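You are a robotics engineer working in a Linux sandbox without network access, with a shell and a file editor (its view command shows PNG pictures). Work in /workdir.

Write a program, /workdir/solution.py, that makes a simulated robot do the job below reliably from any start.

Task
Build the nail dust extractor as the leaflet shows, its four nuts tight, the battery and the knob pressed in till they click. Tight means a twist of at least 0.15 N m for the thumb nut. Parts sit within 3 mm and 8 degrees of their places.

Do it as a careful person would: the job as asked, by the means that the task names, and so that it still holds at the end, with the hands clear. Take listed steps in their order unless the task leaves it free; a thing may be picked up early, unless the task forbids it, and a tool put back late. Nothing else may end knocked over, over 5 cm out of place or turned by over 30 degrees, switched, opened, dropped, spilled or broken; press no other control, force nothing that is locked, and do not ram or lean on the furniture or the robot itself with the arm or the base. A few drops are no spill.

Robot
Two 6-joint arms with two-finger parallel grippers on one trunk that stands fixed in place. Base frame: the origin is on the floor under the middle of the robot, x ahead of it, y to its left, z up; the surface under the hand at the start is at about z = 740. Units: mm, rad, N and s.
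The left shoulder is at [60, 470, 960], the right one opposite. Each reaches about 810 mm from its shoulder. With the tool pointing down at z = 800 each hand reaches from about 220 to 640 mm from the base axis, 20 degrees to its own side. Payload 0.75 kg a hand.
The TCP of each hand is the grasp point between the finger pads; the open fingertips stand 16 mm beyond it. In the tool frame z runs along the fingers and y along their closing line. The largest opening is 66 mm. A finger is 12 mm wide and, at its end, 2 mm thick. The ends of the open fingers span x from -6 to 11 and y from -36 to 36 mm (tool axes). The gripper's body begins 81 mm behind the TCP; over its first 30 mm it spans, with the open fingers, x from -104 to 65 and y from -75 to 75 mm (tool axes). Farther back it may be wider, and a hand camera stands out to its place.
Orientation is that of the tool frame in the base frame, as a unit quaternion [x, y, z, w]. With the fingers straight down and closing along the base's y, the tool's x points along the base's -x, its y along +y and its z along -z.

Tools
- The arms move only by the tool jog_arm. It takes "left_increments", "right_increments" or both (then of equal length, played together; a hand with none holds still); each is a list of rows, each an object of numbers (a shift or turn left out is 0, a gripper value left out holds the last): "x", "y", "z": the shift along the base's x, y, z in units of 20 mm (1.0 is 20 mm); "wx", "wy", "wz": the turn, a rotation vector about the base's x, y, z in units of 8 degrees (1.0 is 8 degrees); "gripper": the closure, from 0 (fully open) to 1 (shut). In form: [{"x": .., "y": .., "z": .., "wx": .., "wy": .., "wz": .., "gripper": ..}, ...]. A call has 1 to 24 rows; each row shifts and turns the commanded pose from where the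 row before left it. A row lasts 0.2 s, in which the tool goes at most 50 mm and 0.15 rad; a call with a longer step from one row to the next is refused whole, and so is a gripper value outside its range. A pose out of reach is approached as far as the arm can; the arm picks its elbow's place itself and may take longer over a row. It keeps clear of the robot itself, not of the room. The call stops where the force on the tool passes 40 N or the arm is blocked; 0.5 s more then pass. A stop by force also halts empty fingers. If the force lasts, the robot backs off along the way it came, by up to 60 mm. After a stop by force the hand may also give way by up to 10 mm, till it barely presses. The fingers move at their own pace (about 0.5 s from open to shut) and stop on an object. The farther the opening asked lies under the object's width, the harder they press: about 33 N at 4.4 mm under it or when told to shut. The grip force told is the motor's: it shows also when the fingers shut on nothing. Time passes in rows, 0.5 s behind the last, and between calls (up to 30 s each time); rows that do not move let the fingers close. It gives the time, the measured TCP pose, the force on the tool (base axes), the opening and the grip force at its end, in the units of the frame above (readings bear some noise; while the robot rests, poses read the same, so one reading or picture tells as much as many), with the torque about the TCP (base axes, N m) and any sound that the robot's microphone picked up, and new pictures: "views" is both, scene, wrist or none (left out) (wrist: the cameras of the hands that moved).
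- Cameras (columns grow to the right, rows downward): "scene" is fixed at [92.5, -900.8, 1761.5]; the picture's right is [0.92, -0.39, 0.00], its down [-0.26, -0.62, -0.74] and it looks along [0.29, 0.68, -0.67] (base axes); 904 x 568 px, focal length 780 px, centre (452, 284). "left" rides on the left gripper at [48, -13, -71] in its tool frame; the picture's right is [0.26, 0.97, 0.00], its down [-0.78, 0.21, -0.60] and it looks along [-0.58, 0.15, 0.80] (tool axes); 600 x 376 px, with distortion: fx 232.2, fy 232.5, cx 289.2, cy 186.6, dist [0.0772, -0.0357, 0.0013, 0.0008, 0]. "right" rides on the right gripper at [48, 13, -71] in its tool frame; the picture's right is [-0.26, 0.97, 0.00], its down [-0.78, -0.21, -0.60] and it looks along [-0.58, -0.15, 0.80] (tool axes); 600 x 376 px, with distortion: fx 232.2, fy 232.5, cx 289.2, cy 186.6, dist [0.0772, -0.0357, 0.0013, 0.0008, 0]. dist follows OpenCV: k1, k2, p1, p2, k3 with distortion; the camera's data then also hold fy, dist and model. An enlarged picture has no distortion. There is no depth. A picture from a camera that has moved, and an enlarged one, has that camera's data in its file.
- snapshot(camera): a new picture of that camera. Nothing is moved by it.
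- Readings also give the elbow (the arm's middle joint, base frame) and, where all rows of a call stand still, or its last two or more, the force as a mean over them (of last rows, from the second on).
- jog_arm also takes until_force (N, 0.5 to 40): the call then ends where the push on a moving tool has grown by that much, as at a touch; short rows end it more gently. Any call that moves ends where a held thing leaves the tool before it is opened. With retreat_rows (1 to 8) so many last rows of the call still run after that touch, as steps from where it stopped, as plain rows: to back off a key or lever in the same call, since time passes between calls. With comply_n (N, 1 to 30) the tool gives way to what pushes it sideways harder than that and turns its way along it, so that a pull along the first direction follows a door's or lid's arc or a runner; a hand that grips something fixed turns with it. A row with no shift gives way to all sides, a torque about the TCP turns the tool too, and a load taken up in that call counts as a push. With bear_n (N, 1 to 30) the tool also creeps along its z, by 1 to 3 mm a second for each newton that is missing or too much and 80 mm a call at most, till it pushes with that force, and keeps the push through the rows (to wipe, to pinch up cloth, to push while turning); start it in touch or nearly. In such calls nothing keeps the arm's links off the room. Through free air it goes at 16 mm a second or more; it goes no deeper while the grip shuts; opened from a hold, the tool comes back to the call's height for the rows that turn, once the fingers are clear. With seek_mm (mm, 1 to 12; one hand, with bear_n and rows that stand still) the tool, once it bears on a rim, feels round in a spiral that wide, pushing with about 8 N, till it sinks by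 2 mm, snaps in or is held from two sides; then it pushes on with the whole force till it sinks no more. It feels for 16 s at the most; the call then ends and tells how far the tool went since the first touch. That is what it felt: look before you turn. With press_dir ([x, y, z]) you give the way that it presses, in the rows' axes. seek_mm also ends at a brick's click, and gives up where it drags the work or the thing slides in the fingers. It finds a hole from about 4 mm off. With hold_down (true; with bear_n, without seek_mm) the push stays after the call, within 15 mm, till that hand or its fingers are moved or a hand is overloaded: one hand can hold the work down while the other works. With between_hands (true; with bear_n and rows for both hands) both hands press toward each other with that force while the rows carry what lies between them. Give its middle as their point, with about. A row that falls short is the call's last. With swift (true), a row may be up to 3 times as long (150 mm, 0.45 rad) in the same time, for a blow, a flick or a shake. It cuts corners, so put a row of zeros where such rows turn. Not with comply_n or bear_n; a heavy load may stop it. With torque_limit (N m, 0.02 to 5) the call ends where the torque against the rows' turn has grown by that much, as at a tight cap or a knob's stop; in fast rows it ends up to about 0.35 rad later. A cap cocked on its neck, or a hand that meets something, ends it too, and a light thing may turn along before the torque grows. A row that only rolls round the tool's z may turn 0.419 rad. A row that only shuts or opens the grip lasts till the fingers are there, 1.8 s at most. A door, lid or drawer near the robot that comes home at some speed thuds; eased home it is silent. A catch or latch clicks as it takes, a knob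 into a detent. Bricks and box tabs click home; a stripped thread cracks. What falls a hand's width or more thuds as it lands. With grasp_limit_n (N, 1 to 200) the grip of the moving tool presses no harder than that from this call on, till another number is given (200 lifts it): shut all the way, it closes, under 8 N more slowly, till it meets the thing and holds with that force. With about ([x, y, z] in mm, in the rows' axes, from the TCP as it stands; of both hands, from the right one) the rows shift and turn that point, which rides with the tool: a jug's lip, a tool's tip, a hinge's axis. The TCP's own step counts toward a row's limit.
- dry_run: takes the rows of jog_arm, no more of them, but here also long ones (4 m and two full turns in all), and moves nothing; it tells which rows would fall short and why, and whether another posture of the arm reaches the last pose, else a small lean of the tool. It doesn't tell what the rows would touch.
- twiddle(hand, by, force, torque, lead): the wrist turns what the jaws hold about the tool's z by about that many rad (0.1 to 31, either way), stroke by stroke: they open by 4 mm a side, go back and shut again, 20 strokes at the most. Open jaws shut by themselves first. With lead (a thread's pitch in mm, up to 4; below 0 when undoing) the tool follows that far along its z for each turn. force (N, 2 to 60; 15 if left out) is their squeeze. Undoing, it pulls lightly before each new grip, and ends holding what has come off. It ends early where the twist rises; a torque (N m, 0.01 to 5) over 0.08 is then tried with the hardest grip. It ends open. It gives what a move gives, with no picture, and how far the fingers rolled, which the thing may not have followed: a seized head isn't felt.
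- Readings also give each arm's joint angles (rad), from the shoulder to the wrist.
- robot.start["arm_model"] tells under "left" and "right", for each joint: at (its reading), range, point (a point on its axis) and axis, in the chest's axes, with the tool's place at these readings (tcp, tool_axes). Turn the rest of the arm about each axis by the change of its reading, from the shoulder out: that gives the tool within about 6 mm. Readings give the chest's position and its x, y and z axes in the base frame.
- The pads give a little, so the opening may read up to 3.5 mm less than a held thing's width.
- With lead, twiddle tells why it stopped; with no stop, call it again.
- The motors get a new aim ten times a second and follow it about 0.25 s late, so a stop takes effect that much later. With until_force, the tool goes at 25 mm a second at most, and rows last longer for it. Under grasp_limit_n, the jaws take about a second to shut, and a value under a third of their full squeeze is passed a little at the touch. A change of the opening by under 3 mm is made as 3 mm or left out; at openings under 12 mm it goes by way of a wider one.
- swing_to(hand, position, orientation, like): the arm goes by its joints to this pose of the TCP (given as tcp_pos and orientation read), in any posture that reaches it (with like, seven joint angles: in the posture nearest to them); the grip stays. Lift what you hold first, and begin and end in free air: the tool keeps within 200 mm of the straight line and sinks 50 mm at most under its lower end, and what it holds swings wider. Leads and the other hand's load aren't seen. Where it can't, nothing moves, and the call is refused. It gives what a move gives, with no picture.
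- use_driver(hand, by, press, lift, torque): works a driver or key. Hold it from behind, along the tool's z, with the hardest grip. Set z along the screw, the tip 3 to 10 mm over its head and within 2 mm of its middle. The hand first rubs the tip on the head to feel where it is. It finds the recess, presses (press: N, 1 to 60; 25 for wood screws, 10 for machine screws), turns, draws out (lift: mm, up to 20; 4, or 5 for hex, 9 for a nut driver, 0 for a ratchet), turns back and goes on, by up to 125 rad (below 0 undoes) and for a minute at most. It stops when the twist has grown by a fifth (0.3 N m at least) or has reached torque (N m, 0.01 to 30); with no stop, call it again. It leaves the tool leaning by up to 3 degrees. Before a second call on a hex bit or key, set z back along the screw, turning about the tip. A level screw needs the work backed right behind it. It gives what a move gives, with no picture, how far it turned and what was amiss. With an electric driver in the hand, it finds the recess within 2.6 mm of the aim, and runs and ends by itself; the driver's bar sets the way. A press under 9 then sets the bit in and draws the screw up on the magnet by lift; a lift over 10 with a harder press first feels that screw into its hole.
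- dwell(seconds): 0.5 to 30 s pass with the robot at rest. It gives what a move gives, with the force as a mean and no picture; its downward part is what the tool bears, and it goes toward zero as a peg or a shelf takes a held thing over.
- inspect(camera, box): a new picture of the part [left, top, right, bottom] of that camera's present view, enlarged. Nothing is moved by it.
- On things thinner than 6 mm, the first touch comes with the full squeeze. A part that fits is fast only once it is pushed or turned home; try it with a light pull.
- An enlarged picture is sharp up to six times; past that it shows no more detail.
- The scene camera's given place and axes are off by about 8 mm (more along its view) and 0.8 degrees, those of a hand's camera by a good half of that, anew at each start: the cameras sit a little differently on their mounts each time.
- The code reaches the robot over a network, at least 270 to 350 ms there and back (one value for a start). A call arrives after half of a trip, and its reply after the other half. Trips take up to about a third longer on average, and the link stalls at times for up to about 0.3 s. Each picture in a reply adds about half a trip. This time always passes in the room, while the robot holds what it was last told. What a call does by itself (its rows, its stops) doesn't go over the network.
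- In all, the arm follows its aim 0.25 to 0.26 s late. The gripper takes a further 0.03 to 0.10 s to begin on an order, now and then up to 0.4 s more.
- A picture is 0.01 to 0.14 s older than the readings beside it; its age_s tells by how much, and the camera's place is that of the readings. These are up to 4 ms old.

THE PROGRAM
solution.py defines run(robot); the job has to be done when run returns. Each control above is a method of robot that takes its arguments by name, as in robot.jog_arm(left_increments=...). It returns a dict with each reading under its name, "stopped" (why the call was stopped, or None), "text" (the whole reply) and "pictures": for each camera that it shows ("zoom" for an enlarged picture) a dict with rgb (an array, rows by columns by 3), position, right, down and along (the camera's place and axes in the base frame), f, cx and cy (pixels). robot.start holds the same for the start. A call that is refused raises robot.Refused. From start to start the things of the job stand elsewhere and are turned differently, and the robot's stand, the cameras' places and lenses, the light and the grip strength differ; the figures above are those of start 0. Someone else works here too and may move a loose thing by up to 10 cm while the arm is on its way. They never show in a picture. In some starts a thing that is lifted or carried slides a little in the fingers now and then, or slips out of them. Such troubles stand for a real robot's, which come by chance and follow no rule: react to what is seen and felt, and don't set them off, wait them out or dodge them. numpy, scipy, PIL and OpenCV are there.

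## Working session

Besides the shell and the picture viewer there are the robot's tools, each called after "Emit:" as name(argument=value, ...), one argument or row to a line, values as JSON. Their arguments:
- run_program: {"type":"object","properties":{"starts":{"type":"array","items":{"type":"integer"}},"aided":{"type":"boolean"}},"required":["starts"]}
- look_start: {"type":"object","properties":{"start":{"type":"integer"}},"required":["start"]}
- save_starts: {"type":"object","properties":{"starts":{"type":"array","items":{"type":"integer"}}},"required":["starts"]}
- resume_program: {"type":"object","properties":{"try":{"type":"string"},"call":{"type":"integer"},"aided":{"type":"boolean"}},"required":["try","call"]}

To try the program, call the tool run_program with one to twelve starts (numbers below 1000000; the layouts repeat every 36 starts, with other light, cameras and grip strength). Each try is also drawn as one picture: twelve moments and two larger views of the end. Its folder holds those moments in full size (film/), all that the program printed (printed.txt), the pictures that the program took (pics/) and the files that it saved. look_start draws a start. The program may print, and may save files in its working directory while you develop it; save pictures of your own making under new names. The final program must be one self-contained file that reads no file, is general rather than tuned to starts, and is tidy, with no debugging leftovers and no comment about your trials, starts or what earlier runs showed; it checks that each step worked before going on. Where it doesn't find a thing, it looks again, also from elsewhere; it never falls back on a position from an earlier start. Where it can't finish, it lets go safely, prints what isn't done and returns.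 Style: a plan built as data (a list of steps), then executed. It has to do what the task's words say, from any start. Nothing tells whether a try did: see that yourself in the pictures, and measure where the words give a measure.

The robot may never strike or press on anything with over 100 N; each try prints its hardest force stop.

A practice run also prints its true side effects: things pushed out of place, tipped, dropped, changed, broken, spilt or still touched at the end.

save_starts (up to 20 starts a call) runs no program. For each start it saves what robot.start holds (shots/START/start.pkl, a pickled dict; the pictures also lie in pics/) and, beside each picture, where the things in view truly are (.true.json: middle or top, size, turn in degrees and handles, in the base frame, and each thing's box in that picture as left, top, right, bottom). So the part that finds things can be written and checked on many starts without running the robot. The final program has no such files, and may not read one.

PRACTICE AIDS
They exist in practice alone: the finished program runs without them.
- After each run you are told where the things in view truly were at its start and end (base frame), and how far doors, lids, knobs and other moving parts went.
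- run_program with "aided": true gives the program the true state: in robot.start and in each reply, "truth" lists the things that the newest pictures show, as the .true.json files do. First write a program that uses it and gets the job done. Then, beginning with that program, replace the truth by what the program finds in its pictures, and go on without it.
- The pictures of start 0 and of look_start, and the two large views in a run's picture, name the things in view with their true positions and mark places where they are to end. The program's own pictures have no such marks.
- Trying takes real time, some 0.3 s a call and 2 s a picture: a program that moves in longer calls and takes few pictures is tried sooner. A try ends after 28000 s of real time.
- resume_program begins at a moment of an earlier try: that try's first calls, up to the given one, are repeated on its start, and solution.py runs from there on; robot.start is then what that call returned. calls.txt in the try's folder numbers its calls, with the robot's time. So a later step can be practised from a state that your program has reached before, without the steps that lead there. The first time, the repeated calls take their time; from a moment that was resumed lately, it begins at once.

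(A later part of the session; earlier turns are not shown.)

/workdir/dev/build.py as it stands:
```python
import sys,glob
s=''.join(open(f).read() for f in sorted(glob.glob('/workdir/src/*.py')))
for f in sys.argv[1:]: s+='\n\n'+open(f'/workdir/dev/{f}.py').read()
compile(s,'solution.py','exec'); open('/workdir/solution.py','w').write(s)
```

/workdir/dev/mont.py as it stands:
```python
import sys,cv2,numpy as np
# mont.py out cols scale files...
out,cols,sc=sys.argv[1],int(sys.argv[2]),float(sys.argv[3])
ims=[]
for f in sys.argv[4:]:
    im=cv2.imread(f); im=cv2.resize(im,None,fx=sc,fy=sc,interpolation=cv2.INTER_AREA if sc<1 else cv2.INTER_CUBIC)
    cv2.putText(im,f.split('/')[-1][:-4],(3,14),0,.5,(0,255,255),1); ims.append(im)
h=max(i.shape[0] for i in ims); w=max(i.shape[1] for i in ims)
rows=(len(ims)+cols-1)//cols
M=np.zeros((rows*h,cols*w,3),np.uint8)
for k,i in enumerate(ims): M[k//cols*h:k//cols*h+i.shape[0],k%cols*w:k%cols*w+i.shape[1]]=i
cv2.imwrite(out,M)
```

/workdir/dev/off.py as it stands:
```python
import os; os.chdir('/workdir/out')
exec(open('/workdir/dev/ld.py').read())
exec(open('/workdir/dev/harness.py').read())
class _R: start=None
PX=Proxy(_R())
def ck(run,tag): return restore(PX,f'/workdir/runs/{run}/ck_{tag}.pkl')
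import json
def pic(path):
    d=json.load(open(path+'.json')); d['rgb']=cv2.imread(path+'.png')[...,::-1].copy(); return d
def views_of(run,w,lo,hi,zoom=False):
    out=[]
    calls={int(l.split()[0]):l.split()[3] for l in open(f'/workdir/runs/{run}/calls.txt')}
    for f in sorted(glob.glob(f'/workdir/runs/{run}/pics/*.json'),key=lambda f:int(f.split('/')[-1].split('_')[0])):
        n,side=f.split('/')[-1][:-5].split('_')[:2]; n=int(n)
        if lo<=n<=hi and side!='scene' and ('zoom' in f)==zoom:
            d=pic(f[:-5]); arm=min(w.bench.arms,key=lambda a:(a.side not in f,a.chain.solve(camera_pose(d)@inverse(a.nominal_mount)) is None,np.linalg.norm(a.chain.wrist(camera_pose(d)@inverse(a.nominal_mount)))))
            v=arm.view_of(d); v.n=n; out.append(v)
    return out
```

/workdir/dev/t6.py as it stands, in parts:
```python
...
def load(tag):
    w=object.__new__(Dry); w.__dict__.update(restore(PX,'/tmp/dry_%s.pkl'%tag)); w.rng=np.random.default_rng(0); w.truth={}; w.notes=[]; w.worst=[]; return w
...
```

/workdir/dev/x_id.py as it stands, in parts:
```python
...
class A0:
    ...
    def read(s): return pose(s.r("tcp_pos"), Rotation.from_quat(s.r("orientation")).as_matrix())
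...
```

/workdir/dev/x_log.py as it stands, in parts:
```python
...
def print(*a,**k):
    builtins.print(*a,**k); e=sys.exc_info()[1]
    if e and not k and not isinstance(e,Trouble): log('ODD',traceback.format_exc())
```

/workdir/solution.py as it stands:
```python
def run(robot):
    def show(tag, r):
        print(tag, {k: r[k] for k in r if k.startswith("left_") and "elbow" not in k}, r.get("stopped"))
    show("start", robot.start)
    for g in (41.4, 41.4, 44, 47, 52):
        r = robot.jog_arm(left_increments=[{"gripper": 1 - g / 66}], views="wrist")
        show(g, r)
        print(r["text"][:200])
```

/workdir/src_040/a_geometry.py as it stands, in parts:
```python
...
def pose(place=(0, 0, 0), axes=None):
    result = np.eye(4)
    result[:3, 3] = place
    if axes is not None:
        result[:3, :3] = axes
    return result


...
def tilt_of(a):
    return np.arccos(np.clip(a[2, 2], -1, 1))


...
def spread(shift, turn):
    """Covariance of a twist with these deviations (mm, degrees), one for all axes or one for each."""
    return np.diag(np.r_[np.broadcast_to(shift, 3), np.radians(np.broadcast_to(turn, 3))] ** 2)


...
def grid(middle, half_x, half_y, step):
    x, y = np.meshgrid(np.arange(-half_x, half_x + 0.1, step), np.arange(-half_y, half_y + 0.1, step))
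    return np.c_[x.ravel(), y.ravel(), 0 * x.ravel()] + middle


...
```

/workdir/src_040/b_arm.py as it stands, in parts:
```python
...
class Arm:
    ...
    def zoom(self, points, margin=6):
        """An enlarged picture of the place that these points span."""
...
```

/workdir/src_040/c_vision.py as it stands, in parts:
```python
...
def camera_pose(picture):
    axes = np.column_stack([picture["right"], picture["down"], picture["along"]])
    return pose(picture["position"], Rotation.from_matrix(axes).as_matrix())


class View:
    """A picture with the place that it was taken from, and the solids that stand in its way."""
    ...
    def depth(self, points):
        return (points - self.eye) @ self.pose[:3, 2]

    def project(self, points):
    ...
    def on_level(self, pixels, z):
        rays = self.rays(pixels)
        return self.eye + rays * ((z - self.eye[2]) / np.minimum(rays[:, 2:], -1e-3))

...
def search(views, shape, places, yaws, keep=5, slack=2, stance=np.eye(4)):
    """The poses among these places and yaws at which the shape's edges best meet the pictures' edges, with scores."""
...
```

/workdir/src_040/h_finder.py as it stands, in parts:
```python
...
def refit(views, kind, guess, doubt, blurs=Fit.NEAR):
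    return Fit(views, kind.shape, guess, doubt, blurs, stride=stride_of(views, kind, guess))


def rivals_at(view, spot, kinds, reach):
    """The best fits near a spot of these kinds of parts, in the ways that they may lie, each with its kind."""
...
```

Emit:
resume_program(
  try="040_start216",
  call=730,
)

```text
start 216: the program ran to its end; ended at 1366 s after 5 calls; force stops 0; side effects: dx frame is still touched; picture: runs/041_start216/film.png
truly, at the start (base frame, mm): extractor housing middle [511.0, 155.0, 784.0], turned -89.0 degrees; fan damper middle [341.0, 471.0, 745.0], turned 39.0 degrees; frame spacer middle [684.0, 295.0, 745.0], turned -134.0 degrees; fan damper middle [413.0, 343.0, 753.0], turned -103.0 degrees; frame spacer middle [641.0, 303.0, 745.0], turned -24.0 degrees; fan damper middle [346.0, 161.0, 745.0], turned 131.0 degrees; frame spacer middle [424.0, 545.0, 753.0], turned -102.0 degrees; fan damper middle [370.0, 283.0, 745.0], turned 19.0 degrees; frame spacer middle [482.0, 359.0, 753.0], turned -69.0 degrees; extractor fan middle [538.0, 620.0, 760.0], turned -126.0 degrees; filter frame middle [563.0, 406.0, 759.0], turned -90.0 degrees; filter cassette middle [494.0, -249.0, 758.0], turned 118.0 degrees; filter cassette middle [683.0, -290.0, 755.0], turned -144.0 degrees; extractor grille middle [566.0, -67.0, 763.0], turned -88.0 degrees; wrist rest middle [355.0, -106.0, 761.0], turned -101.0 degrees; thumb nut middle [445.0, -18.0, 755.0], turned 148.0 degrees
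truly, at the end (base frame, mm): extractor housing middle [511.0, 155.0, 784.0], turned -89.0 degrees; frame spacer middle [432.0, 232.0, 788.0], turned 41.0 degrees; extractor fan middle [485.0, 180.0, 770.0], turned -179.0 degrees; filter frame middle [486.0, 180.0, 804.0], turned -89.0 degrees; filter cassette middle [494.0, -249.0, 758.0], turned 118.0 degrees; filter cassette middle [486.0, 207.0, 805.0], turned -89.0 degrees; extractor grille middle [566.0, -67.0, 763.0], turned -88.0 degrees; wrist rest middle [355.0, -106.0, 761.0], turned -101.0 degrees; thumb nut middle [445.0, -18.0, 755.0], turned 148.0 degrees; battery pack middle [512.0, -185.0, 769.0], turned -88.0 degrees; speed knob middle [519.0, -334.0, 748.0], turned 128.0 degrees; fan board middle [512.0, 478.0, 745.0], turned -90.0 degrees; grille board middle [516.0, -131.0, 748.0], turned -88.0 degrees; dust extractor leaflet middle [842.0, 175.0, 873.0], turned -91.0 degrees
 'left_ft_torque': [0.02, -0.05, 0.02], 'left_finger_gap': 41.0, 'left_grasp_force': 0.1, 'left_joint angles': [0.705, 0.497, 0.0, 1.777, -0.62, 0.59, 1.105]} None
time: 1360.5
left_tcp_pos: [476.8, 200.3, 824.4]
left_orientation: [0.036, 0.97, 0.022, 0.241]
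left_ft_force: [-1.5, 3.7, 5.5]
left_mean force: [-3.09, 3.89, 5.44]
left_ft_torque: [0.02, -0.05, 0.02]

41.4 {'left_tcp_pos': [476.8, 200.2, 824.4], 'left_orientation': [0.036, 0.97, 0.022, 0.241], 'left_ft_force': [-2.9, 3.5, 5.7], 'left_mean force': [-2.35, 3.4, 5.15], 'left_ft_torque': [-0.06, -0.04, -0.02], 'left_finger_gap': 41.0, 'left_grasp_force': 0.1, 'left_joint angles': [0.705, 0.499, 0.0, 1.777, -0.62, 0.59, 1.105]} None
time: 1361.8
left_tcp_pos: [476.8, 200.2, 824.4]
left_orientation: [0.036, 0.97, 0.022, 0.241]
left_ft_force: [-2.9, 3.5, 5.7]
left_mean force: [-2.35, 3.4, 5.15]
left_ft_torque: [-0.06, -0.04, -0.02]
44 {'left_tcp_pos': [477.3, 200.6, 824.5], 'left_orientation': [0.036, 0.969, 0.023, 0.242], 'left_ft_force': [-0.5, 2.4, 7.5], 'left_mean force': [-1.07, 2.21, 6.63], 'left_ft_torque': [0.06, 0.1, 0.12], 'left_finger_gap': 43.5, 'left_grasp_force': 0.1, 'left_joint angles': [0.705, 0.499, 0.0, 1.777, -0.625, 0.59, 1.108]} None
time: 1363.4
left_tcp_pos: [477.3, 200.6, 824.5]
left_orientation: [0.036, 0.969, 0.023, 0.242]
left_ft_force: [-0.5, 2.4, 7.5]
left_mean force: [-1.07, 2.21, 6.63]
left_ft_torque: [0.06, 0.1, 0.12]
l
47 {'left_tcp_pos': [477.6, 201.5, 824.5], 'left_orientation': [0.036, 0.969, 0.024, 0.242], 'left_ft_force': [-2.3, 4.3, 11.3], 'left_mean force': [-2.59, 4.13, 10.11], 'left_ft_torque': [-0.05, 0.0, -0.06], 'left_finger_gap': 45.6, 'left_grasp_force': 0.0, 'left_joint angles': [0.703, 0.499, 0.0, 1.777, -0.627, 0.592, 1.107]} None
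time: 1364.6
left_tcp_pos: [477.6, 201.5, 824.5]
left_orientation: [0.036, 0.969, 0.024, 0.242]
left_ft_force: [-2.3, 4.3, 11.3]
left_mean force: [-2.59, 4.13, 10.11]
left_ft_torque: [-0.05, 0.0, -0.0
52 {'left_tcp_pos': [478.1, 203.7, 824.5], 'left_orientation': [0.037, 0.97, 0.027, 0.241], 'left_ft_force': [-3.9, 6.9, 13.5], 'left_mean force': [-5.16, 6.84, 13.06], 'left_ft_torque': [-0.27, 0.07, -0.28], 'left_finger_gap': 50.8, 'left_grasp_force': 0.0, 'left_joint angles': [0.7, 0.497, 0.0, 1.778, -0.623, 0.597, 1.098]} None
time: 1366.0
left_tcp_pos: [478.1, 203.7, 824.5]
left_orientation: [0.037, 0.97, 0.027, 0.241]
left_ft_force: [-3.9, 6.9, 13.5]
left_mean force: [-5.16, 6.84, 13.06]
left_ft_torque: [-0.27, 0.07, -0.2
```

```bash
cd /workdir && python dev/build.py >/dev/null; cd runs/040_start235/pics && ls *.png | sort -n | tail -42 | tr '\n' ' '; python /workdir/dev/mont.py /workdir/out/m.jpg 3 0.7 $(ls *left.png *right.png | sort -n | tail -36 | head -6) $(ls *left.png *right.png | sort -n | sed -n 3,8p); cd ../../040_start239/pics; ls *.png | wc -l
```

```text
1038_zoom.png 1056_zoom.png 1072_zoom.png 1087_zoom.png 1104_zoom.png 1112_zoom.png 1121_left.png 1123_left.png 1125_left.png 1128_left.png 1130_left.png 1132_left.png 1135_left.png 1137_left.png 1139_left.png 1142_left.png 1144_left.png 1146_left.png 1149_left.png 1151_left.png 1154_left.png 1157_left.png 1159_left.png 1162_left.png 1165_left.png 1167_left.png 1169_left.png 1172_left.png 1174_left.png 1176_left.png 1179_left.png 1181_left.png 1183_left.png 1186_left.png 1188_left.png 1190_left.png 1193_left.png 1195_left.png 1197_left.png 1200_left.png 1202_left.png 1204_left.png 1767
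```

View /workdir/out/m.jpg

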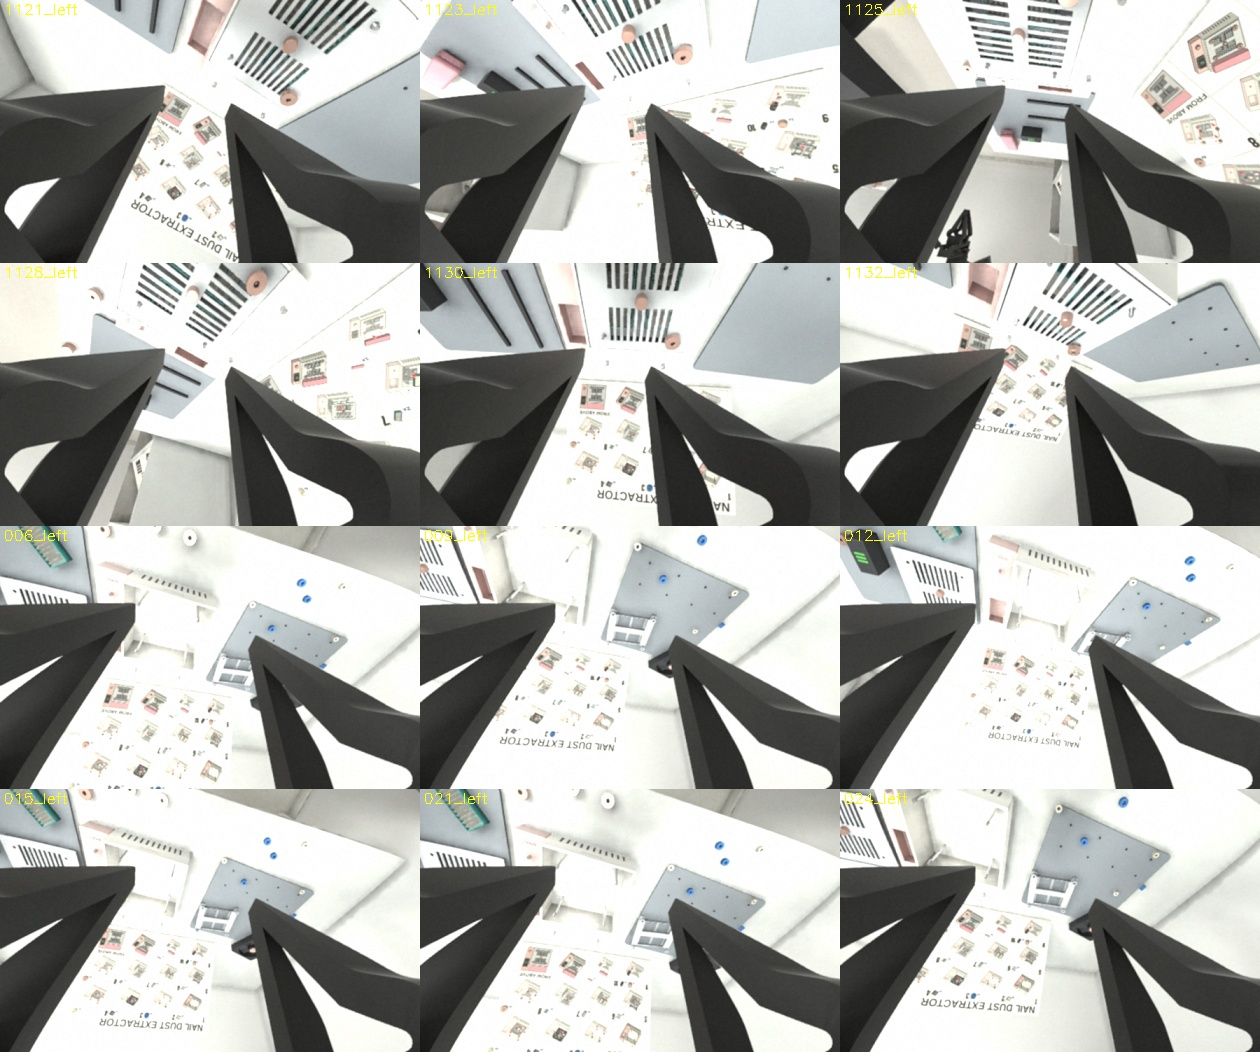

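```bash
cd /workdir && python - <<'EOF'
import glob,cv2,numpy as np,re
res={}
for d in sorted(glob.glob('runs/*_start*')):
    s=int(d.split('start')[-1])
    for side in ('left','right'):
        fs=sorted(glob.glob(f'{d}/pics/*_{side}.png'),key=lambda f:int(f.split('/')[-1].split('_')[0]))[1:9]
        if len(fs)>3:
            ims=[cv2.imread(f)[:110] for f in fs]
            res[s,side]=(np.mean([(i.min(-1)>243).mean() for i in ims]),np.mean([np.percentile(i.mean(-1),70) for i in ims]))
print(len(res))
for k,v in sorted(res.items(),key=lambda kv:-kv[1][1])[:14]: print(k,np.round(v,2))
for k,v in sorted(res.items(),key=lambda kv:kv[1][1])[:5]: print(k,np.round(v,2))
EOF
cat > /tmp/find239.py <<'EOF'
exec(open('/workdir/dev/off.py').read())
import glob
out=[]
for f in sorted(glob.glob('/workdir/runs/040_start239/pics/*.json'),key=lambda f:int(f.split('/')[-1].split('_')[0])):
    if 'scene' in f: continue
    d=json.load(open(f)); d['rgb']=np.zeros((376,600,3),np.uint8) if 'zoom' not in f else cv2.imread(f[:-5]+'.png')
    v=View(d,camera_pose(d)); p=np.array([442,153,745.])
    px=v.project(p)
    if v.depth(p)>0 and 5<px[0]<v.width-5 and 5<px[1]<(125 if 'zoom' not in f else v.height) and np.linalg.norm(v.eye-p)<430: out.append((f.split('/')[-1][:-5],px.round(),(v.eye-p).round()))
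print(len(out))
for o in out[:40]: print(*o)
EOF
python /tmp/find239.py
```

```text
192
(235, 'left') [  0.51 254.17]
(11, 'left') [1.8000e-01 2.3154e+02]
(9, 'left') [1.3000e-01 2.2879e+02]
(35, 'right') [7.0000e-02 2.2438e+02]
(250, 'left') [1.0000e-01 2.2262e+02]
(36, 'left') [8.0000e-02 2.2079e+02]
(248, 'left') [9.0000e-02 2.2071e+02]
(155, 'left') [1.0000e-01 2.2012e+02]
(19, 'left') [9.0000e-02 2.1908e+02]
(19, 'right') [4.0000e-02 2.1758e+02]
(202, 'left') [6.0000e-02 2.1738e+02]
(165, 'left') [7.0000e-02 2.1625e+02]
(110, 'left') [8.0000e-02 2.1617e+02]
(25, 'left') [3.0000e-02 2.1588e+02]
(216, 'left') [  0.  124.5]
(237, 'right') [  0.   155.71]
(144, 'right') [  0.   159.04]
(33, 'right') [  0.   162.62]
(219, 'right') [  0.   163.12]
182
018_zoom [492. 294.] [ -78. -200.  221.]
021_zoom [427. 331.] [-10. -98. 253.]
024_left [442. 103.] [ 43. -24. 278.]
025_zoom [456. 147.] [ 43. -24. 278.]
033_left [105.  21.] [  3. -55. 242.]
034_zoom [111.  48.] [  3. -55. 243.]
037_zoom [51. 52.] [115.  -8. 221.]
047_right [391.  85.] [-168. -250.  196.]
048_zoom [474. 201.] [-168. -249.  196.]
062_right [436.  72.] [-139. -138.  199.]
063_zoom [454. 159.] [-139. -138.  199.]
066_right [351.  83.] [  39. -277.  209.]
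067_zoom [470. 140.] [  39. -277.  209.]
069_right [309. 101.] [ 108. -341.  178.]
070_zoom [368. 201.] [ 108. -341.  177.]
073_right [315. 106.] [  79. -324.  166.]
074_zoom [379. 219.] [  79. -324.  166.]
078_zoom [245. 269.] [  34. -206.  258.]
081_zoom [220. 271.] [  -6. -193.  246.]
122_left [125.  75.] [-78. 209. 298.]
264_zoom [143.  15.] [-15. 131. 312.]
267_zoom [174. 326.] [136. 219. 317.]
330_zoom [282. 196.] [ -2.  97. 160.]
338_left [214. 117.] [ 72. 110. 326.]
369_left [315.  38.] [ 24. -12. 281.]
389_right [466.  27.] [  63. -273.  252.]
403_left [338.  36.] [ 40. -31. 308.]
407_left [204.  22.] [  0. 124. 321.]
413_left [345.  74.] [-87.   6. 345.]
449_zoom [268. 197.] [  1.  98. 156.]
467_left [73. 69.] [-25. 246. 326.]
475_left [173.  99.] [-43. 210. 331.]
513_left [239. 101.] [ 84.  78. 329.]
552_right [483.  35.] [  60. -301.  290.]
568_zoom [279. 192.] [  1.  97. 158.]
673_left [346.  97.] [-57. -20. 199.]
685_zoom [517.  12.] [-56. -18. 164.]
903_left [356.  35.] [-109.  -46.  156.]
930_left [269.  84.] [ -1.  14. 270.]
964_left [304. 107.] [-166.  -85.  359.]
```

```bash
cd /workdir/runs/040_start239/pics && python /workdir/dev/mont.py /workdir/out/m.jpg 3 0.75 025_zoom.png 033_left.png 122_left.png 330_zoom.png 369_left.png 449_zoom.png 568_zoom.png 930_left.png 903_left.png; ls | sort -n | grep png | awk -F_ '$1>325 && $1<340' | tr '\n' ' '
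```

```text
326_zoom.png 328_zoom.png 330_zoom.png 332_zoom.png 334_zoom.png 338_left.png 
```

View /workdir/out/m.jpg

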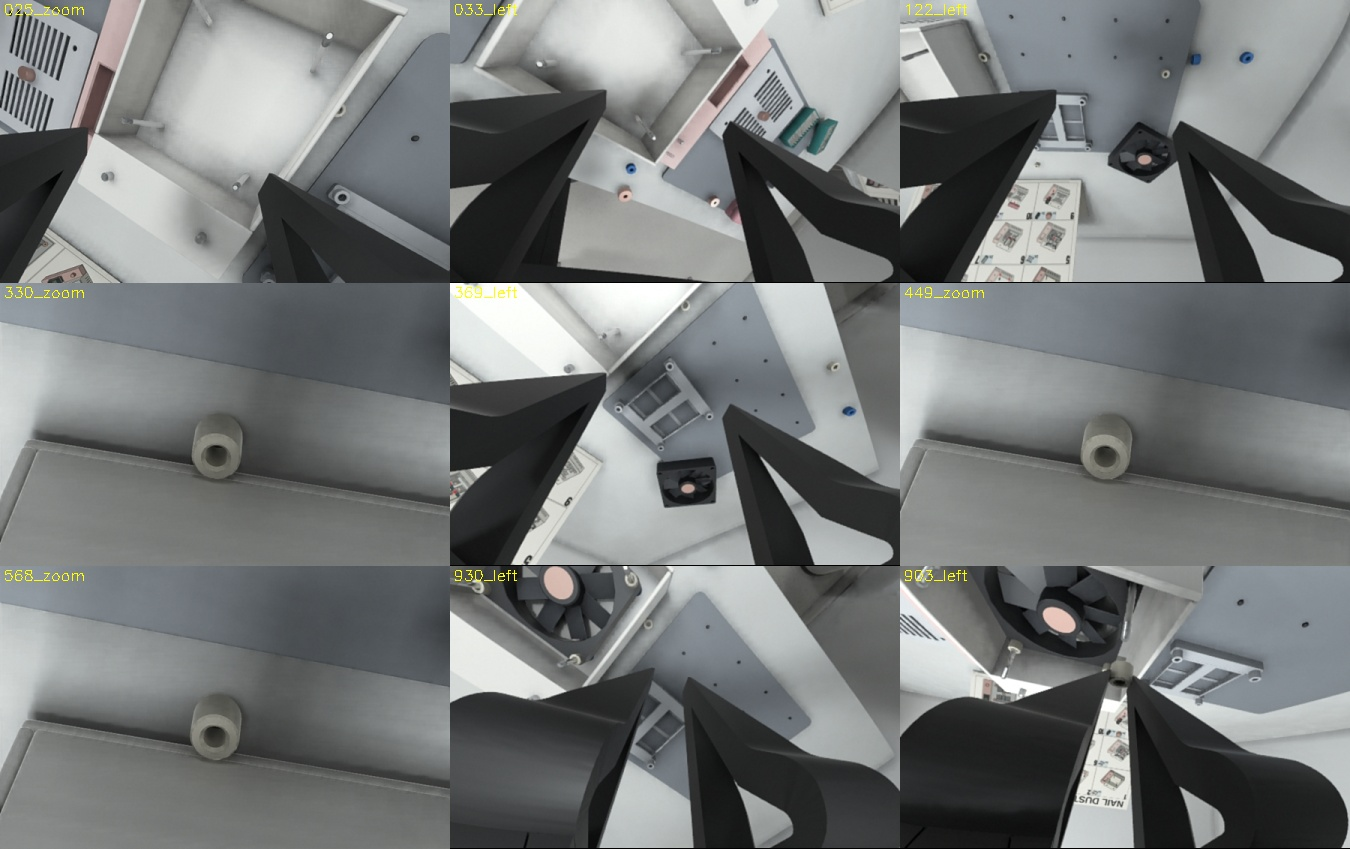

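```bash
cd /workdir && cat > /tmp/f239.py <<'EOF'
exec(open('/workdir/dev/off.py').read())
def V(n):
    d=pic(f'/workdir/runs/040_start239/pics/{n}_zoom'); return View(d,camera_pose(d))
for n in (330,449,568):
    v=V(n)
    spot=v.on_level(np.array([[290,215.]]),752)[0]
    for tinted in (True,False):
        v.tinted=tinted
        r=rivals_at(v,spot,[SPACER],13)
        print(n,tinted,[(round(f.quality,2),f.count,f.pose[:3,3].round(1),round(tilt_of(f.pose),2)) for f,k in r[:3]])
        g=search([v],SPACER.shape,grid(spot-7*UP,13,13,1.2),[0],4,3,SPACER.stances[0])
        print('   ',[round(refit([v],SPACER,p,spread([3,3,5],[1.5,1.5,8]),Fit.WIDE).quality,2) for _,p in g])
v=V(330); print(v.rgb[230,262],v.rgb[185,290],v.rgb[185,240],v.rgb[280,240],v.rgb[200,340])
EOF
python /tmp/f239.py; cd runs/040_start239/pics;  python /workdir/dev/mont.py /workdir/out/m.jpg 3 0.6 328_zoom.png 330_zoom.png 332_zoom.png 449_zoom.png $(ls *zoom.png | sort -n | awk -F_ '$1>449' | head -2)
```

```text
330 True [(np.float64(0.51), 91, array([443.9, 152.3, 745.6]), np.float64(0.02)), (np.float64(0.51), 91, array([444. , 153. , 747.6]), np.float64(0.09)), (np.float64(0.5), 91, array([443.9, 151.6, 744.5]), np.float64(0.01))]Traceback (most recent call last):
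  File "/tmp/f239.py", line 11, in <module>
    g=search([v],SPACER.shape,grid(spot-7*UP,13,13,1.2),[0],4,3,SPACER.stances[0])
  File "/workdir/src/c_vision.py", line 296, in search
    scores[np.ix_(np.abs(wrapped(yaws - yaws[i])) < 0.2, near)] = -1
                                 ~~~~~^~~~~~~~~
TypeError: unsupported operand type(s) for -: 'list' and 'int'
```

View /workdir/out/m.jpg

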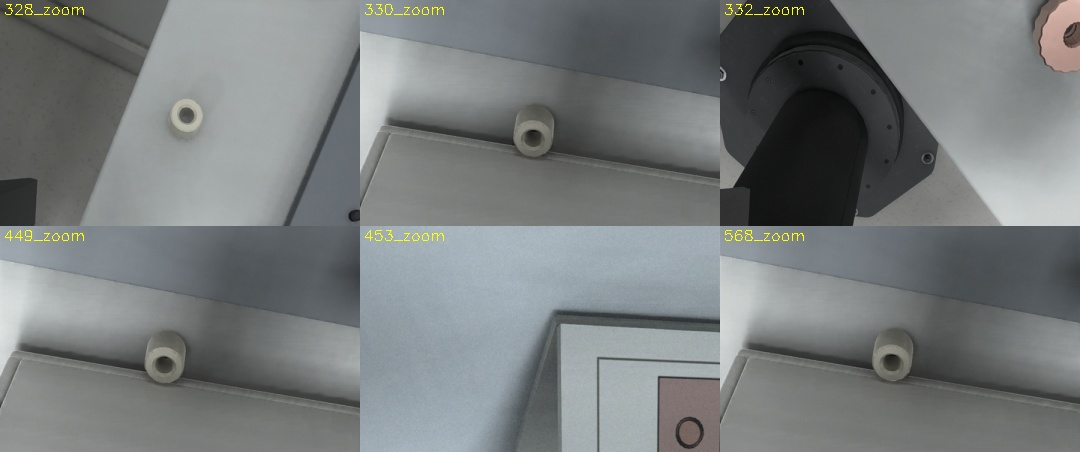

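```bash
cd /workdir && cat > /tmp/f239.py <<'EOF'
exec(open('/workdir/dev/off.py').read())
def V(n):
    d=pic(f'/workdir/runs/040_start239/pics/{n}_zoom'); return View(d,camera_pose(d))
import glob
ns=sorted(int(f.split('/')[-1].split('_')[0]) for f in glob.glob('/workdir/runs/040_start239/pics/*zoom.png'))
for n in [n for n in ns if 315<n<600]:
    v=V(n)
    spot=v.on_level(np.array([[v.width/2,v.height/2]]),752)[0]
    r=rivals_at(v,spot,[SPACER],13)
    out=[]
    for f,k in r[:1]:
        v.tinted=False
        g=refit([v],SPACER,f.pose,spread(1,0.2))
        out.append((round(float(f.quality),2),round(float(g.quality),2),f.pose[:3,3].round(0),round(float(tilt_of(f.pose)),2)))
    print(n,spot.round(),out)
EOF
python /tmp/f239.py 2>&1 | head -50; grep -l . runs/*_start23/log.txt runs/*_start59/log.txt runs/*_start131/log.txt 2>/dev/null
```

```text
317 [670. 164. 752.] [(0.8, 0.53, array([682., 161., 742.]), 0.01)]
320 [673. 172. 752.] [(0.75, 0.64, array([683., 164., 745.]), 0.01)]
322 [456. 432. 752.] [(0.87, 0.82, array([458., 430., 748.]), 0.01)]
324 [457. 432. 752.] [(0.83, 0.85, array([462., 434., 753.]), 0.01)]
326 [314. 362. 752.] [(0.75, 0.66, array([318., 361., 744.]), 0.01)]
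328 [310. 357. 752.] [(0.77, 0.53, array([313., 358., 739.]), 0.01)]
330 [445. 159. 752.] [(0.51, 0.8, array([444., 152., 746.]), 0.02)]
332 [292. 104. 752.] []
334 [286. -19. 752.] []
449 [448. 160. 752.] [(0.54, 0.81, array([444., 153., 746.]), 0.02)]
453 [ 747. -158.  752.] []
568 [446. 159. 752.] [(0.56, 0.8, array([444., 152., 746.]), 0.02)]
570 [287. 122. 752.] []
576 [ 567. -574.  752.] []
578 [ 580. -574.  752.] []
580 [726. -42. 752.] []
586 [341. -33. 752.] []
598 [370. -38. 752.] [(0.4, 0.41, array([375., -45., 751.]), 1.51)]
runs/033_start23/log.txt
runs/035_start59/log.txt
```

```bash
cd /workdir && cat src/i_planner.py
```

```text
# ---------------------------------------------------------------- grips

LEANS = np.radians(np.arange(-40, 51, 5))
TURN_STEP = 0.13


def pinch(turn, middle, tip):
    """The tool pose, turned so, whose pads cross the upright through the origin at one height, with their tips at another."""
    return shifted(turn, middle * UP - carry(turn, FINGERTIP + UP * (middle - tip) / turn[2, 2]))


def upright_grip(kind, turn, gap=0.0):
    tip = kind.lowest + 5 * abs(turn[2, 0]) + gap / 2 * abs(turn[2, 1])
    return pinch(turn, max(tip + 1.5, (kind.lowest + kind.highest) / 2), tip)


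def low_grip(height, depth, turn, gap=0.0):
    """The tips reach so deep below the middle of something this high, as far as the table lets them."""
    tip = max(height / 2 + depth * turn[2, 2], 1.2 + 5 * abs(turn[2, 0]) + gap / 2 * abs(turn[2, 1]))
    return pinch(turn, max(tip + 1, height / 2), tip)


def square_grips(kind, extent, sides, upright):
    """Grips that hold a part as it lies: tool pose, width held, room needed between the fingers, and cost."""
    for (yaw, width, length), lean in itertools.product(sides, LEANS):
        turn = hand_pose((0, 0, 0), yaw, lean)
        for grip, cost in [(upright_grip(kind, turn), 0)] if upright else [(low_grip(extent[2], 3.5, turn), 0),
                                                                           (low_grip(extent[2], 1, turn), 0.6)]:
            for offset in (0, 22, -22, 44, -44):
                if not offset or abs(offset) < length / 2 - 17:
                    yield shifted(grip, carry(flat((0, 0, 0), yaw), [offset, 0, 0])), width, width, cost + abs(offset) / 45


def skew_grips(extent, sides):
    """Grips that meet a block askew. They reach farther, but are good only for bringing it nearer."""
    skews, rolls = np.arange(-3, 4) * 0.17, np.arange(-3, 4) * 0.12
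    for (yaw, width, length), lean, skew, roll in itertools.product(sides, LEANS[::2], skews, rolls):
        span = (width / np.cos(skew) + (14 + 18 * abs(np.tan(lean))) * abs(np.tan(skew))) / np.cos(roll)
        grip = low_grip(extent[2], 5, hand_pose((0, 0, 0), yaw + skew, lean) @ pose(axes=spin([roll, 0, 0])), span + 7)
        if (skew or roll) and span < 59 and carry(grip, FINGERTIP)[2] + width / 2 * abs(grip[2, 1]) < extent[2] - 4:
            for offset in (0, 20 - length / 2, length / 2 - 20):
                yield (shifted(grip, carry(flat((0, 0, 0), yaw), [offset, 0, 0])), width, span,
                       1 + 3 * abs(skew) + 5 * abs(roll) + abs(offset) / 60)


@functools.lru_cache(64)
def grips_for(kind, extent, upright, skew):
    if kind.handle and upright:
        sides = [(yaw, kind.width, 0) for yaw in np.arange(24) * np.pi / 12]
    elif upright:
        sides = [(yaw, kind.width, min(extent[0], 83 if kind is FRAME else 200)) for yaw in (0, np.pi)]
    else:
        sides = [(i * np.pi / 2, extent[1 - i % 2], extent[i % 2]) for i in range(4)
                 if extent[1 - i % 2] < 50 and (kind.turns or i % 2 == 0)]
    rows = list(square_grips(kind, extent, sides, upright))
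    if skew and kind.turns and max(extent[1:]) < 50:
        rows += skew_grips(extent, sides)
    return [np.array(column) for column in zip(*rows)] or [np.zeros((0, 4, 4)), *np.zeros((3, 0))]


class Grips:
    """The tool poses in a part's frame by which it can be taken as it lies."""

    def __init__(self, kind, place, skew=False):
        axis = np.abs(place[2, :3]).argmax()
        up, along = np.eye(3)[axis] * np.sign(place[2, axis]), np.eye(3)[2 if axis == 0 else 0]
        if not kind.turns and not is_level(place):
            up, along = place[2, :3], unit(UP - place[2, 2] * place[2, :3])
        axes = np.column_stack([along, np.cross(up, along), up])
        extent = tuple(round(kind.extent(direction), 1) for direction in axes.T)
        poses, self.widths, self.spans, self.costs = grips_for(kind, extent, bool(up[2] > 0.99), skew)
        self.poses = pose(kind.middle - up * extent[2] / 2, axes) @ poses

    def only(self, chosen):
        grips = copy.copy(self)
        grips.__dict__ = {name: values[chosen] for name, values in vars(self).items()}
        return grips


def stances_near(kind, place):
    """The stances that one carry can give a part that lies so, and that don't take it farther from upright.

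    Each comes with the poses, in the part's frame there, from which it falls into that stance when it is let go.
    """
    tilt = tilt_of(place)
    for stance in kind.stances:
        if tilt - 2.2 < tilt_of(stance) < min(tilt + 0.7, 2.2):
            releases = [np.eye(4)] if abs(tilt_of(stance) - tilt) < 0.38 else [inverse(stance) @ raised(stance, 2)]
            if kind.leanings and is_upright(stance) and not is_upright(place):
                releases = [raised(kind.leanings[0], 1.5)]
                releases += [releases[0] @ pose(2 * kind.middle, spin([np.pi, 0, 0]))] * kind.reversible
            yield stance, releases


def strain(arm, tools, rise):
    """How awkward each of these tool poses is for an arm; infinite where it plainly can't take them.

    The arm is least exact when it is stretched out, and when the hand is in line with the forearm.
    """
    fingers = tools[..., :3, 2]
    wrists = tools[..., :3, 3] - arm.chain.LINKS[5, 2] * fingers - arm.chain.shoulder
    stretch, out = np.linalg.norm(wrists, axis=-1), np.linalg.norm(wrists[..., :2], axis=-1)
    outwards = (tools[..., :2, :3] * (wrists[..., :2] / out[..., None])[..., None]).sum(-2)
    slope = np.arctan2(wrists[..., 2], out) - np.arccos(np.minimum(stretch / 606, 1))
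    bend = np.arccos(np.clip(outwards[..., 2] * np.cos(slope) + fingers[..., 2] * np.sin(slope), -1, 1))
    lean = np.arccos(np.clip(-fingers[..., 2], -1, 1))
    cost = 2.5 * lean ** 2 + 0.8 * lean + 0.25 * (1 + outwards[..., 0])
    for excess in (lean - 0.7) / 0.12, (stretch - 560) / 45, (stretch - 585) / 10, (0.62 - bend) / 0.18:
        cost += np.maximum(excess, 0) ** 2
    stretch = np.maximum(stretch, np.linalg.norm(wrists + rise * UP, axis=-1))
    clear = tools[..., 2, :] @ [-104, 0, -81, 1] > TABLE + 12
    return np.where(clear & (stretch < 600) & (lean < 0.92) & (bend > 0.2) & (np.abs(tools[..., 2, 1]) < 0.4), cost, np.inf)


def cheapest(costs):
    """The indices of the finite costs, the lowest first."""
    return zip(*np.unravel_index(np.argsort(costs, axis=None)[:np.isfinite(costs).sum()], costs.shape))


class Carry:
    """One way to take a part somewhere. If that isn't its last carry, stop is the pose that it comes to rest in."""

    def __init__(self, thing, arm, grips, index, opening, goal, cost):
        self.thing, self.arm, self.opening, self.goal, self.cost = thing, arm, opening, goal, cost
        self.grip, self.width, self.span = grips.poses[index], grips.widths[index], grips.spans[index]
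        self.stop = None


class Planner:
    """Chooses arms, grips, and places to put a part down on its way."""
    REGRIP, GUESS = 1.5, 1.0

    def __init__(self, bench, shunned=(), graze=0.0):
        """shunned: tool poses at which a grip has failed. graze: how much nearer than usual the hand may come to things."""
        self.bench, self.shunned, self.graze = bench, shunned, graze
        self.known = {}

    def crowding(self, arm, tool, gap, rise, but):
        """The cost of how little room the hand has as it comes down to a pose from so far above; infinite if too little."""
        key = (arm.side, gap, rise, (tool.round(2) + 0.0).tobytes())
            reached = all(arm.posture(raised(tool, height)) is not None for height in (0, rise, -12))
            self.known[key] = self.tightness(tool, gap, but) if reached else np.inf

    def tightness(self, tool, gap, but):
        skin, least = hand_skin(gap), 7
        points, need = carry(tool, skin), np.clip(0.07 * (16 - skin[:, 2]) - 3, -3, 8)
        if (points[:, 2] - TABLE < need + 8 * (skin[:, 2] < -20)).any():
            return np.inf
        for height in (0, 8, 20, 40):
            room = self.bench.room(points + height * UP, but, 12, -100)
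            if (room + self.graze < np.maximum(need + 2, 1.0)).any():
                return np.inf
            least = min(least, room.min()) if height else least
        return (7 - least) / 4

    def opening(self, arm, tool, span, thing):
        """The cost of how little room the fingers have to come down on a part, and how far to open them."""
        wide, narrow = min(span + 13, 66), min(span + 7, 66)
        cost = self.crowding(arm, tool, wide, 40, [thing])
        return (cost, wide) if cost < 0.3 else min((cost, wide), (0.3 + self.crowding(arm, tool, narrow, 40, [thing]), narrow))

    def take_costs(self, grips, place):
        """For each arm, the cost of taking a part that lies so by each grip."""
        tools = place @ grips.poses
        costs = np.array([0.6 * strain(arm, tools, 40) + 0.1 * (arm in self.bench.away) for arm in self.bench.arms]) + grips.costs
        for tool in self.shunned:
            costs += 1.5 * (np.linalg.norm(tools[:, :3, 3] - tool[:3, 3], axis=1) < 30) * (tools[:, :3, 1] @ tool[:3, 1]) ** 4
        return costs

    def lying(self, thing):
        """A part's pose, but no lower than what it lies on."""
        foot = thing.middle[2] - thing.kind.extent(thing.pose[2, :3]) / 2
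        return raised(thing.pose, np.clip(self.bench.support(thing.middle, 0) - foot, 0, 4) * is_level(thing.pose))

    def takes(self, thing, grips, count):
        """The cost for each arm of so many of the easiest grips; the others cost infinitely much."""
        place = self.lying(thing)
        costs = self.take_costs(grips, place)
        kept = np.full(costs.shape, np.inf)
        for a, grip in cheapest(costs):
            crowding, _ = self.opening(self.bench.arms[a], place @ grips.poses[grip], grips.spans[grip], thing)
            kept[a, grip] = costs[a, grip] + crowding
            if np.isfinite(kept).sum() == count:
                break
        return kept

    def direct(self, thing, place, grips, goals, rise, play):
        """The easiest carry from a place to one of the goals, where the fingers open by play; None if there is none."""
        puts, best = np.array(goals)[:, None] @ grips.poses, None
        costs = self.take_costs(grips, place)[:, None] + [strain(arm, puts, rise) for arm in self.bench.arms]
        for a, goal, grip in cheapest(costs):
            arm, cost, limit = self.bench.arms[a], costs[a, goal, grip], best.cost - 0.2 if best else np.inf
            if cost > limit:
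                break
            crowding, opening = self.opening(arm, place @ grips.poses[grip], grips.spans[grip], thing)
            if cost + crowding < limit:
                cost += crowding + self.crowding(arm, puts[goal, grip], grips.spans[grip] + play, rise, [thing])
                best = Carry(thing, arm, grips, grip, opening, goals[goal], cost) if cost < limit else best
        return best

    def resting_places(self, thing, stance):
        """For each free spot, the poses in which a part can lie there in this stance."""
        bench, half = self.bench, np.abs(stance[:3, :3]) @ thing.kind.size / 2
        floor = grid([*bench.middle[:2], TABLE], 320, 480, 4)
        on_table = floor[:, 0] > bench.middle[0] - 180
        free = [on_table & (bench.room(floor + level * UP, [thing], 8) > 5.5) for level in (6, 14, 22, 30)]
        outline = np.array(list(itertools.product(*(np.linspace(-h, h, int(h / 3) + 2) for h in np.maximum(half[:2], 14)), [0])))
        turns = np.array([flat((0, 0, 0), yaw) for yaw in np.arange(24) * np.pi / 12])
        outlines = outline @ turns[:, :3, :3].transpose(0, 2, 1) - floor[0]
        for spot in grid([*bench.middle[:2], 0], 175, 350, 25):
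            spot[2] = bench.support(spot, 2 * half[:2].min())
            level, cells = int(spot[2] - TABLE) // 8, np.rint((outlines + spot) / 4).astype(int) @ [1, 161, 0]
            clear = (free[level][cells] & free[level + 1][cells]).all(1)
            if clear.any():
                yield pose(spot) @ turns[clear] @ stance

    def put_costs(self, thing, grips, goals, rise, play):
        """For each arm, the cost of putting a part at one of the goals by each grip; a guess for all but the easiest."""
        puts, found = np.array(goals)[:, None] @ grips.poses, 0
        costs = np.array([strain(arm, puts, rise) for arm in self.bench.arms]) + grips.costs + self.GUESS
        for a, goal, grip in cheapest(costs):
            crowding = self.crowding(self.bench.arms[a], puts[goal, grip], grips.spans[grip] + play, rise, [thing])
            costs[a, goal, grip] += crowding - self.GUESS
            found += crowding < np.inf
            if found == 100:
                break
        return costs.min(1)

    def stops(self, thing, grips, takes, goals, rise, play):
        """Places to put a part down, each with a lower bound of its route's cost and the pose to let go in."""
        arms, kind = self.bench.arms, thing.kind
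        for stance, releases in stances_near(kind, thing.pose):
            onward, any_yaw = Grips(kind, stance), not kind.turns and is_upright(stance)
            ends = self.put_costs(thing, onward, goals[:1] if any_yaw else goals, rise, play)
            tools, ends = onward.poses[np.isfinite(ends).any(0)], ends[:, np.isfinite(ends).any(0)]
            for places in self.resting_places(thing, stance) if ends.size else ():
                second = (np.array([0.6 * strain(arm, places[:, None] @ tools, 40) for arm in arms]) + ends[:, None]).min((0, 2))
                for release in releases:
                    puts = (places @ release)[:, None] @ grips.poses
                    first = np.array([strain(arm, puts, 40) for arm in arms]) + takes[:, None]
                    costs = self.REGRIP + 0.6 * first.min((0, 2)) + (second.min() if any_yaw else second)
                    yield from ((costs[i], places[i], places[i] @ release) for i in np.argsort(costs)[:2])

    def route(self, thing, goals, rise, play):
        """The first carry of the easiest way to one of the goals, with at most one stop; None if there is none."""
        start = self.lying(thing)
        best = self.direct(thing, start, Grips(thing.kind, start), goals, rise, play)
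        if best and best.cost < self.REGRIP + 0.8:
            return best
        grips = Grips(thing.kind, start, skew=True)
        takes = self.takes(thing, grips, 240)
        grips, takes = grips.only(np.isfinite(takes).any(0)), takes[:, np.isfinite(takes).any(0)]
        stops = sorted(self.stops(thing, grips, takes, goals, rise, play), key=lambda stop: stop[0]) if takes.size else []
        for bound, place, release in stops[:120]:
            if bound + 0.2 > (best.cost if best else 50):
                break
            first = self.direct(thing, start, grips, [release], 40, 6)
            second = first and self.direct(thing, place, Grips(thing.kind, place), goals, rise, play)
            if second and (not best or self.REGRIP + 0.6 * first.cost + second.cost < best.cost):
                best, first.stop, first.cost = first, place, self.REGRIP + 0.6 * first.cost + second.cost
        return best

    def aside(self, thing, shun=(), distance=0):
        """The first carry to some place that the hands get at easily, at a distance from some spots; None if there is none."""
        def efforts(places):
            costs = [self.take_costs(Grips(thing.kind, place), place).min(1) for place in places[::6]]
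            return np.min(costs, 0) + abs(places[0, 1, 3] - self.bench.middle[1]) / 500
        spots = [places for places in self.resting_places(thing, np.eye(4))
                 if all(np.linalg.norm(places[0, :2, 3] - spot[:2]) > distance + thing.kind.radius for spot in shun)]
        easiest = np.argsort(np.reshape([efforts(places) for places in spots], (-1, 2)), axis=0)[:16:4]
        goals = [place for i in np.unique(easiest) for place in spots[i][::2]]
        how = self.route(thing, goals, 40, 6) if goals else None
        if how and how.stop is None:
            how.stop = how.goal
        return how

    def next_carry(self, things, goals, rise, play):
        """What to do first to get one of these like parts to one of the goals; None if there is nothing.

        A part that lies on the housing comes first, and then the easiest.
        """
        def cost_of(thing):
            how = self.direct(thing, self.lying(thing), Grips(thing.kind, thing.pose), goals, rise, play)
            return thing.middle[2] < TABLE + 40, how.cost if how else np.inf
        for thing in sorted(things, key=cost_of):
            how = self.route(thing, goals, rise, play)
            if not how and not (is_upright(thing.pose) and self.takes(thing, Grips(thing.kind, thing.pose), 5).min() < 0.8):
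                how = self.aside(thing)
            if how:
                return how
        return None

    def stroke(self, nut):
        """The arm that best turns a nut, and its grips on the nut along one clockwise stroke."""
        def suits(tool):
            return arm.easy_posture(tool) is not None and strain(arm, tool, 12) + self.crowding(arm, tool, 36, 12, [nut]) < 5

        options, centre = [], pose(nut.pose[:3, 3])
        for arm, lean in itertools.product(self.bench.arms, LEANS[LEANS >= 0]):
            grips = [raised(upright_grip(NUT, hand_pose((0, 0, 0), heading(nut.middle - arm.chain.shoulder), lean)), 1.5)]
            while len(grips) < 24 and suits(centre @ grips[0]) and suits(centre @ grips[-1]):
                grips = [flat((0, 0, 0), TURN_STEP) @ grips[0], *grips, flat((0, 0, 0), -TURN_STEP) @ grips[-1]]
            if len(grips) > 6:
                options.append((len(grips) * TURN_STEP - 2.5 * lean, arm, grips[1:-1]))
        if not options:
            raise Trouble("no hand can turn the nut")
        return max(options, key=lambda option: option[0])[1:]

    def fingertips_at(self, point, yaws, gap, travel, but):
        """The arm that best brings its fingertips to a point and moves them on from there, and its pose."""
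        turns = [hand_pose((0, 0, 0), yaw, lean) for yaw, lean in itertools.product(yaws, LEANS)]
        tips = [FINGERTIP + [4 * np.sign(round(-turn[2, 0], 1)), 0, 0] for turn in turns]
        tools = np.array([shifted(turn, point - carry(turn, tip)) for turn, tip in zip(turns, tips)])
        costs = np.array([strain(arm, tools, 30) + strain(arm, pose(travel) @ tools, 30) for arm in self.bench.arms])
        for a, i in cheapest(costs):
            arm = self.bench.arms[a]
            if max(self.crowding(arm, shifted(tools[i], way), gap, 30, but) for way in (0 * UP, travel * UP)) < np.inf:
                return arm, tools[i]
        raise Trouble("no fingertips get to %.0f, %.0f" % tuple(point[:2]))

    def wall_grip(self, shift):
        """The arm and the pose that best draw the housing along by a wall, in line with its middle, and that wall's thickness."""
        housing = self.bench.housing
        along = unit(shift) @ housing[:3, :3]
        axis = np.abs(along).argmax()
        wall, thickness = (105, 54) if axis == 0 and along[0] > 0 else (80 * np.sign(along[axis]), 3.7)
        point = HOUSING_MIDDLE + along * (wall - HOUSING_MIDDLE[axis]) / along[axis]
        point[1 - axis], point[2] = np.clip(point[1 - axis], -32, 32), WALL_TOP - 10
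        yaws = yaw_of(housing) + np.pi / 2 * np.array([1 - axis, 3 - axis])
        return *self.fingertips_at(carry(housing, point), yaws, thickness + 12, shift, []), thickness


def imagined(bench, shift, things):
    """A bench to think things through on, with the housing shifted and only these parts."""
    bench = copy.copy(bench)
    bench.props, bench.things = dict(bench.props), [copy.copy(thing) for thing in things]
    bench.move_housing(shifted(bench.housing, shift))
    return bench


def hindrance(bench, thing, shift=0 * UP, kinds=()):
    """How hard a part would be to take with the housing shifted, and with only these kinds of other parts around."""
    others = [other for other in bench.things if other is not thing and other.kind in kinds and not other.seated]
    bench = imagined(bench, shift, [thing, *others])
    return min(9, Planner(bench).takes(bench.things[0], Grips(thing.kind, thing.pose, skew=True), 12).min())


def blockers(bench, step, limit):
    """The loose parts without which a step's part would have a way under this cost, and the spots to keep them clear of."""
    def carry_without(others):
        return step.next_carry(Planner(imagined(bench, 0 * UP, [thing for thing in bench.things if thing not in others])))

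    def distance(thing):
        return min(np.linalg.norm(thing.middle - spot) for spot in spots) - thing.kind.radius

    others = [thing for thing in bench.things if not thing.seated and thing is not bench.loose(step.kind)[0]]
    free = carry_without(others)
    if not free or free.cost > limit:
        return [], []
    spots = [free.thing.middle] + ([] if free.stop is None else [free.stop[:3, 3]])
    others = sorted((thing for thing in others if distance(thing) < 150), key=distance, reverse=True)
    for thing in list(others):
        how = carry_without([other for other in others if other is not thing])
        if how and how.cost < free.cost + 1.5:
            others.remove(thing)
    return others[::-1], spots


def housing_gap(bench, thing, shift=0 * UP):
    """How far a part would be from the housing if that were shifted."""
    skin = carry(inverse(bench.housing) @ pose(-shift) @ thing.pose, thing.kind.skin)
    return np.abs(skin - HOUSING_MIDDLE)[:, :2].max(1).min() - 108


def in_the_way(bench, shift):
    return [thing for thing in bench.things
            if not thing.seated and housing_gap(bench, thing, shift) < min(35, housing_gap(bench, thing) - 8)]


def dead_ends(bench, steps, shift):
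    """For how many of these steps' large parts there would be no way to the seat, with the housing shifted."""
    gone = [thing for thing in in_the_way(bench, shift) if not thing.kind.turns]
    bench, count = imagined(bench, shift, [thing for thing in bench.things if thing not in gone]), 0
    for step in steps:
        things, how = bench.loose(step.kind), None
        if things and step.kind.turns:
            for _ in range(3):
                how = step.next_carry(Planner(bench))
                if not how or how.stop is None:
                    break
                how.thing.pose = how.stop
            count += not how or how.stop is not None or how.cost > 8
        for thing in [how.thing] if how else things[:1]:
            thing.pose, thing.seated = bench.housing @ step.seat, True
    return count


def housing_shift(bench, steps):
    """The move towards the robot that best frees the parts behind the housing and brings these steps' seats within reach."""
    def option(shift):
        efforts = [step.effort(bench, shifted(bench.housing, shift)) for step in steps]
        efforts += [hindrance(bench, thing, shift, kinds[kinds.index(thing.kind):]) for thing in near
                    if thing.middle[0] > bench.middle[0] and thing.kind in kinds]
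        clearing = sum(0.5 + (thing.kind.radius / 35) ** 3 for thing in in_the_way(bench, shift))
        return shift.any() + np.linalg.norm(shift) / 60 + clearing + np.maximum(np.subtract(efforts, 2), 0).sum(), shift

    def has_room(shift):
        foot = carry(bench.housing, grid(HOUSING_MIDDLE + 3 * UP, 108, 108, 6)) + shift
        return foot[:, 0].mean() > bench.middle[0] - 102 and bench.room(foot, ["housing", *bench.things], 8, 0).min() > 5

    kinds = [step.kind for step in steps]
    near = [thing for thing in bench.things if not thing.seated and housing_gap(bench, thing) < 140]
    options, best = [option(0 * UP)], (np.inf,)
    if options[0][0] < 1.4 and not dead_ends(bench, steps, 0 * UP):
        return 0 * UP
    for length in range(25, 101, 15):
        options += sorted(map(option, filter(has_room, length * compass(30)[13:18])), key=lambda option: option[0])[:1]
    for _, shift in sorted(options, key=lambda option: option[0]):
        best = min(best, (dead_ends(bench, steps, shift), shift), key=lambda option: option[0])
        if not best[0]:
            break
    return best[1]
```

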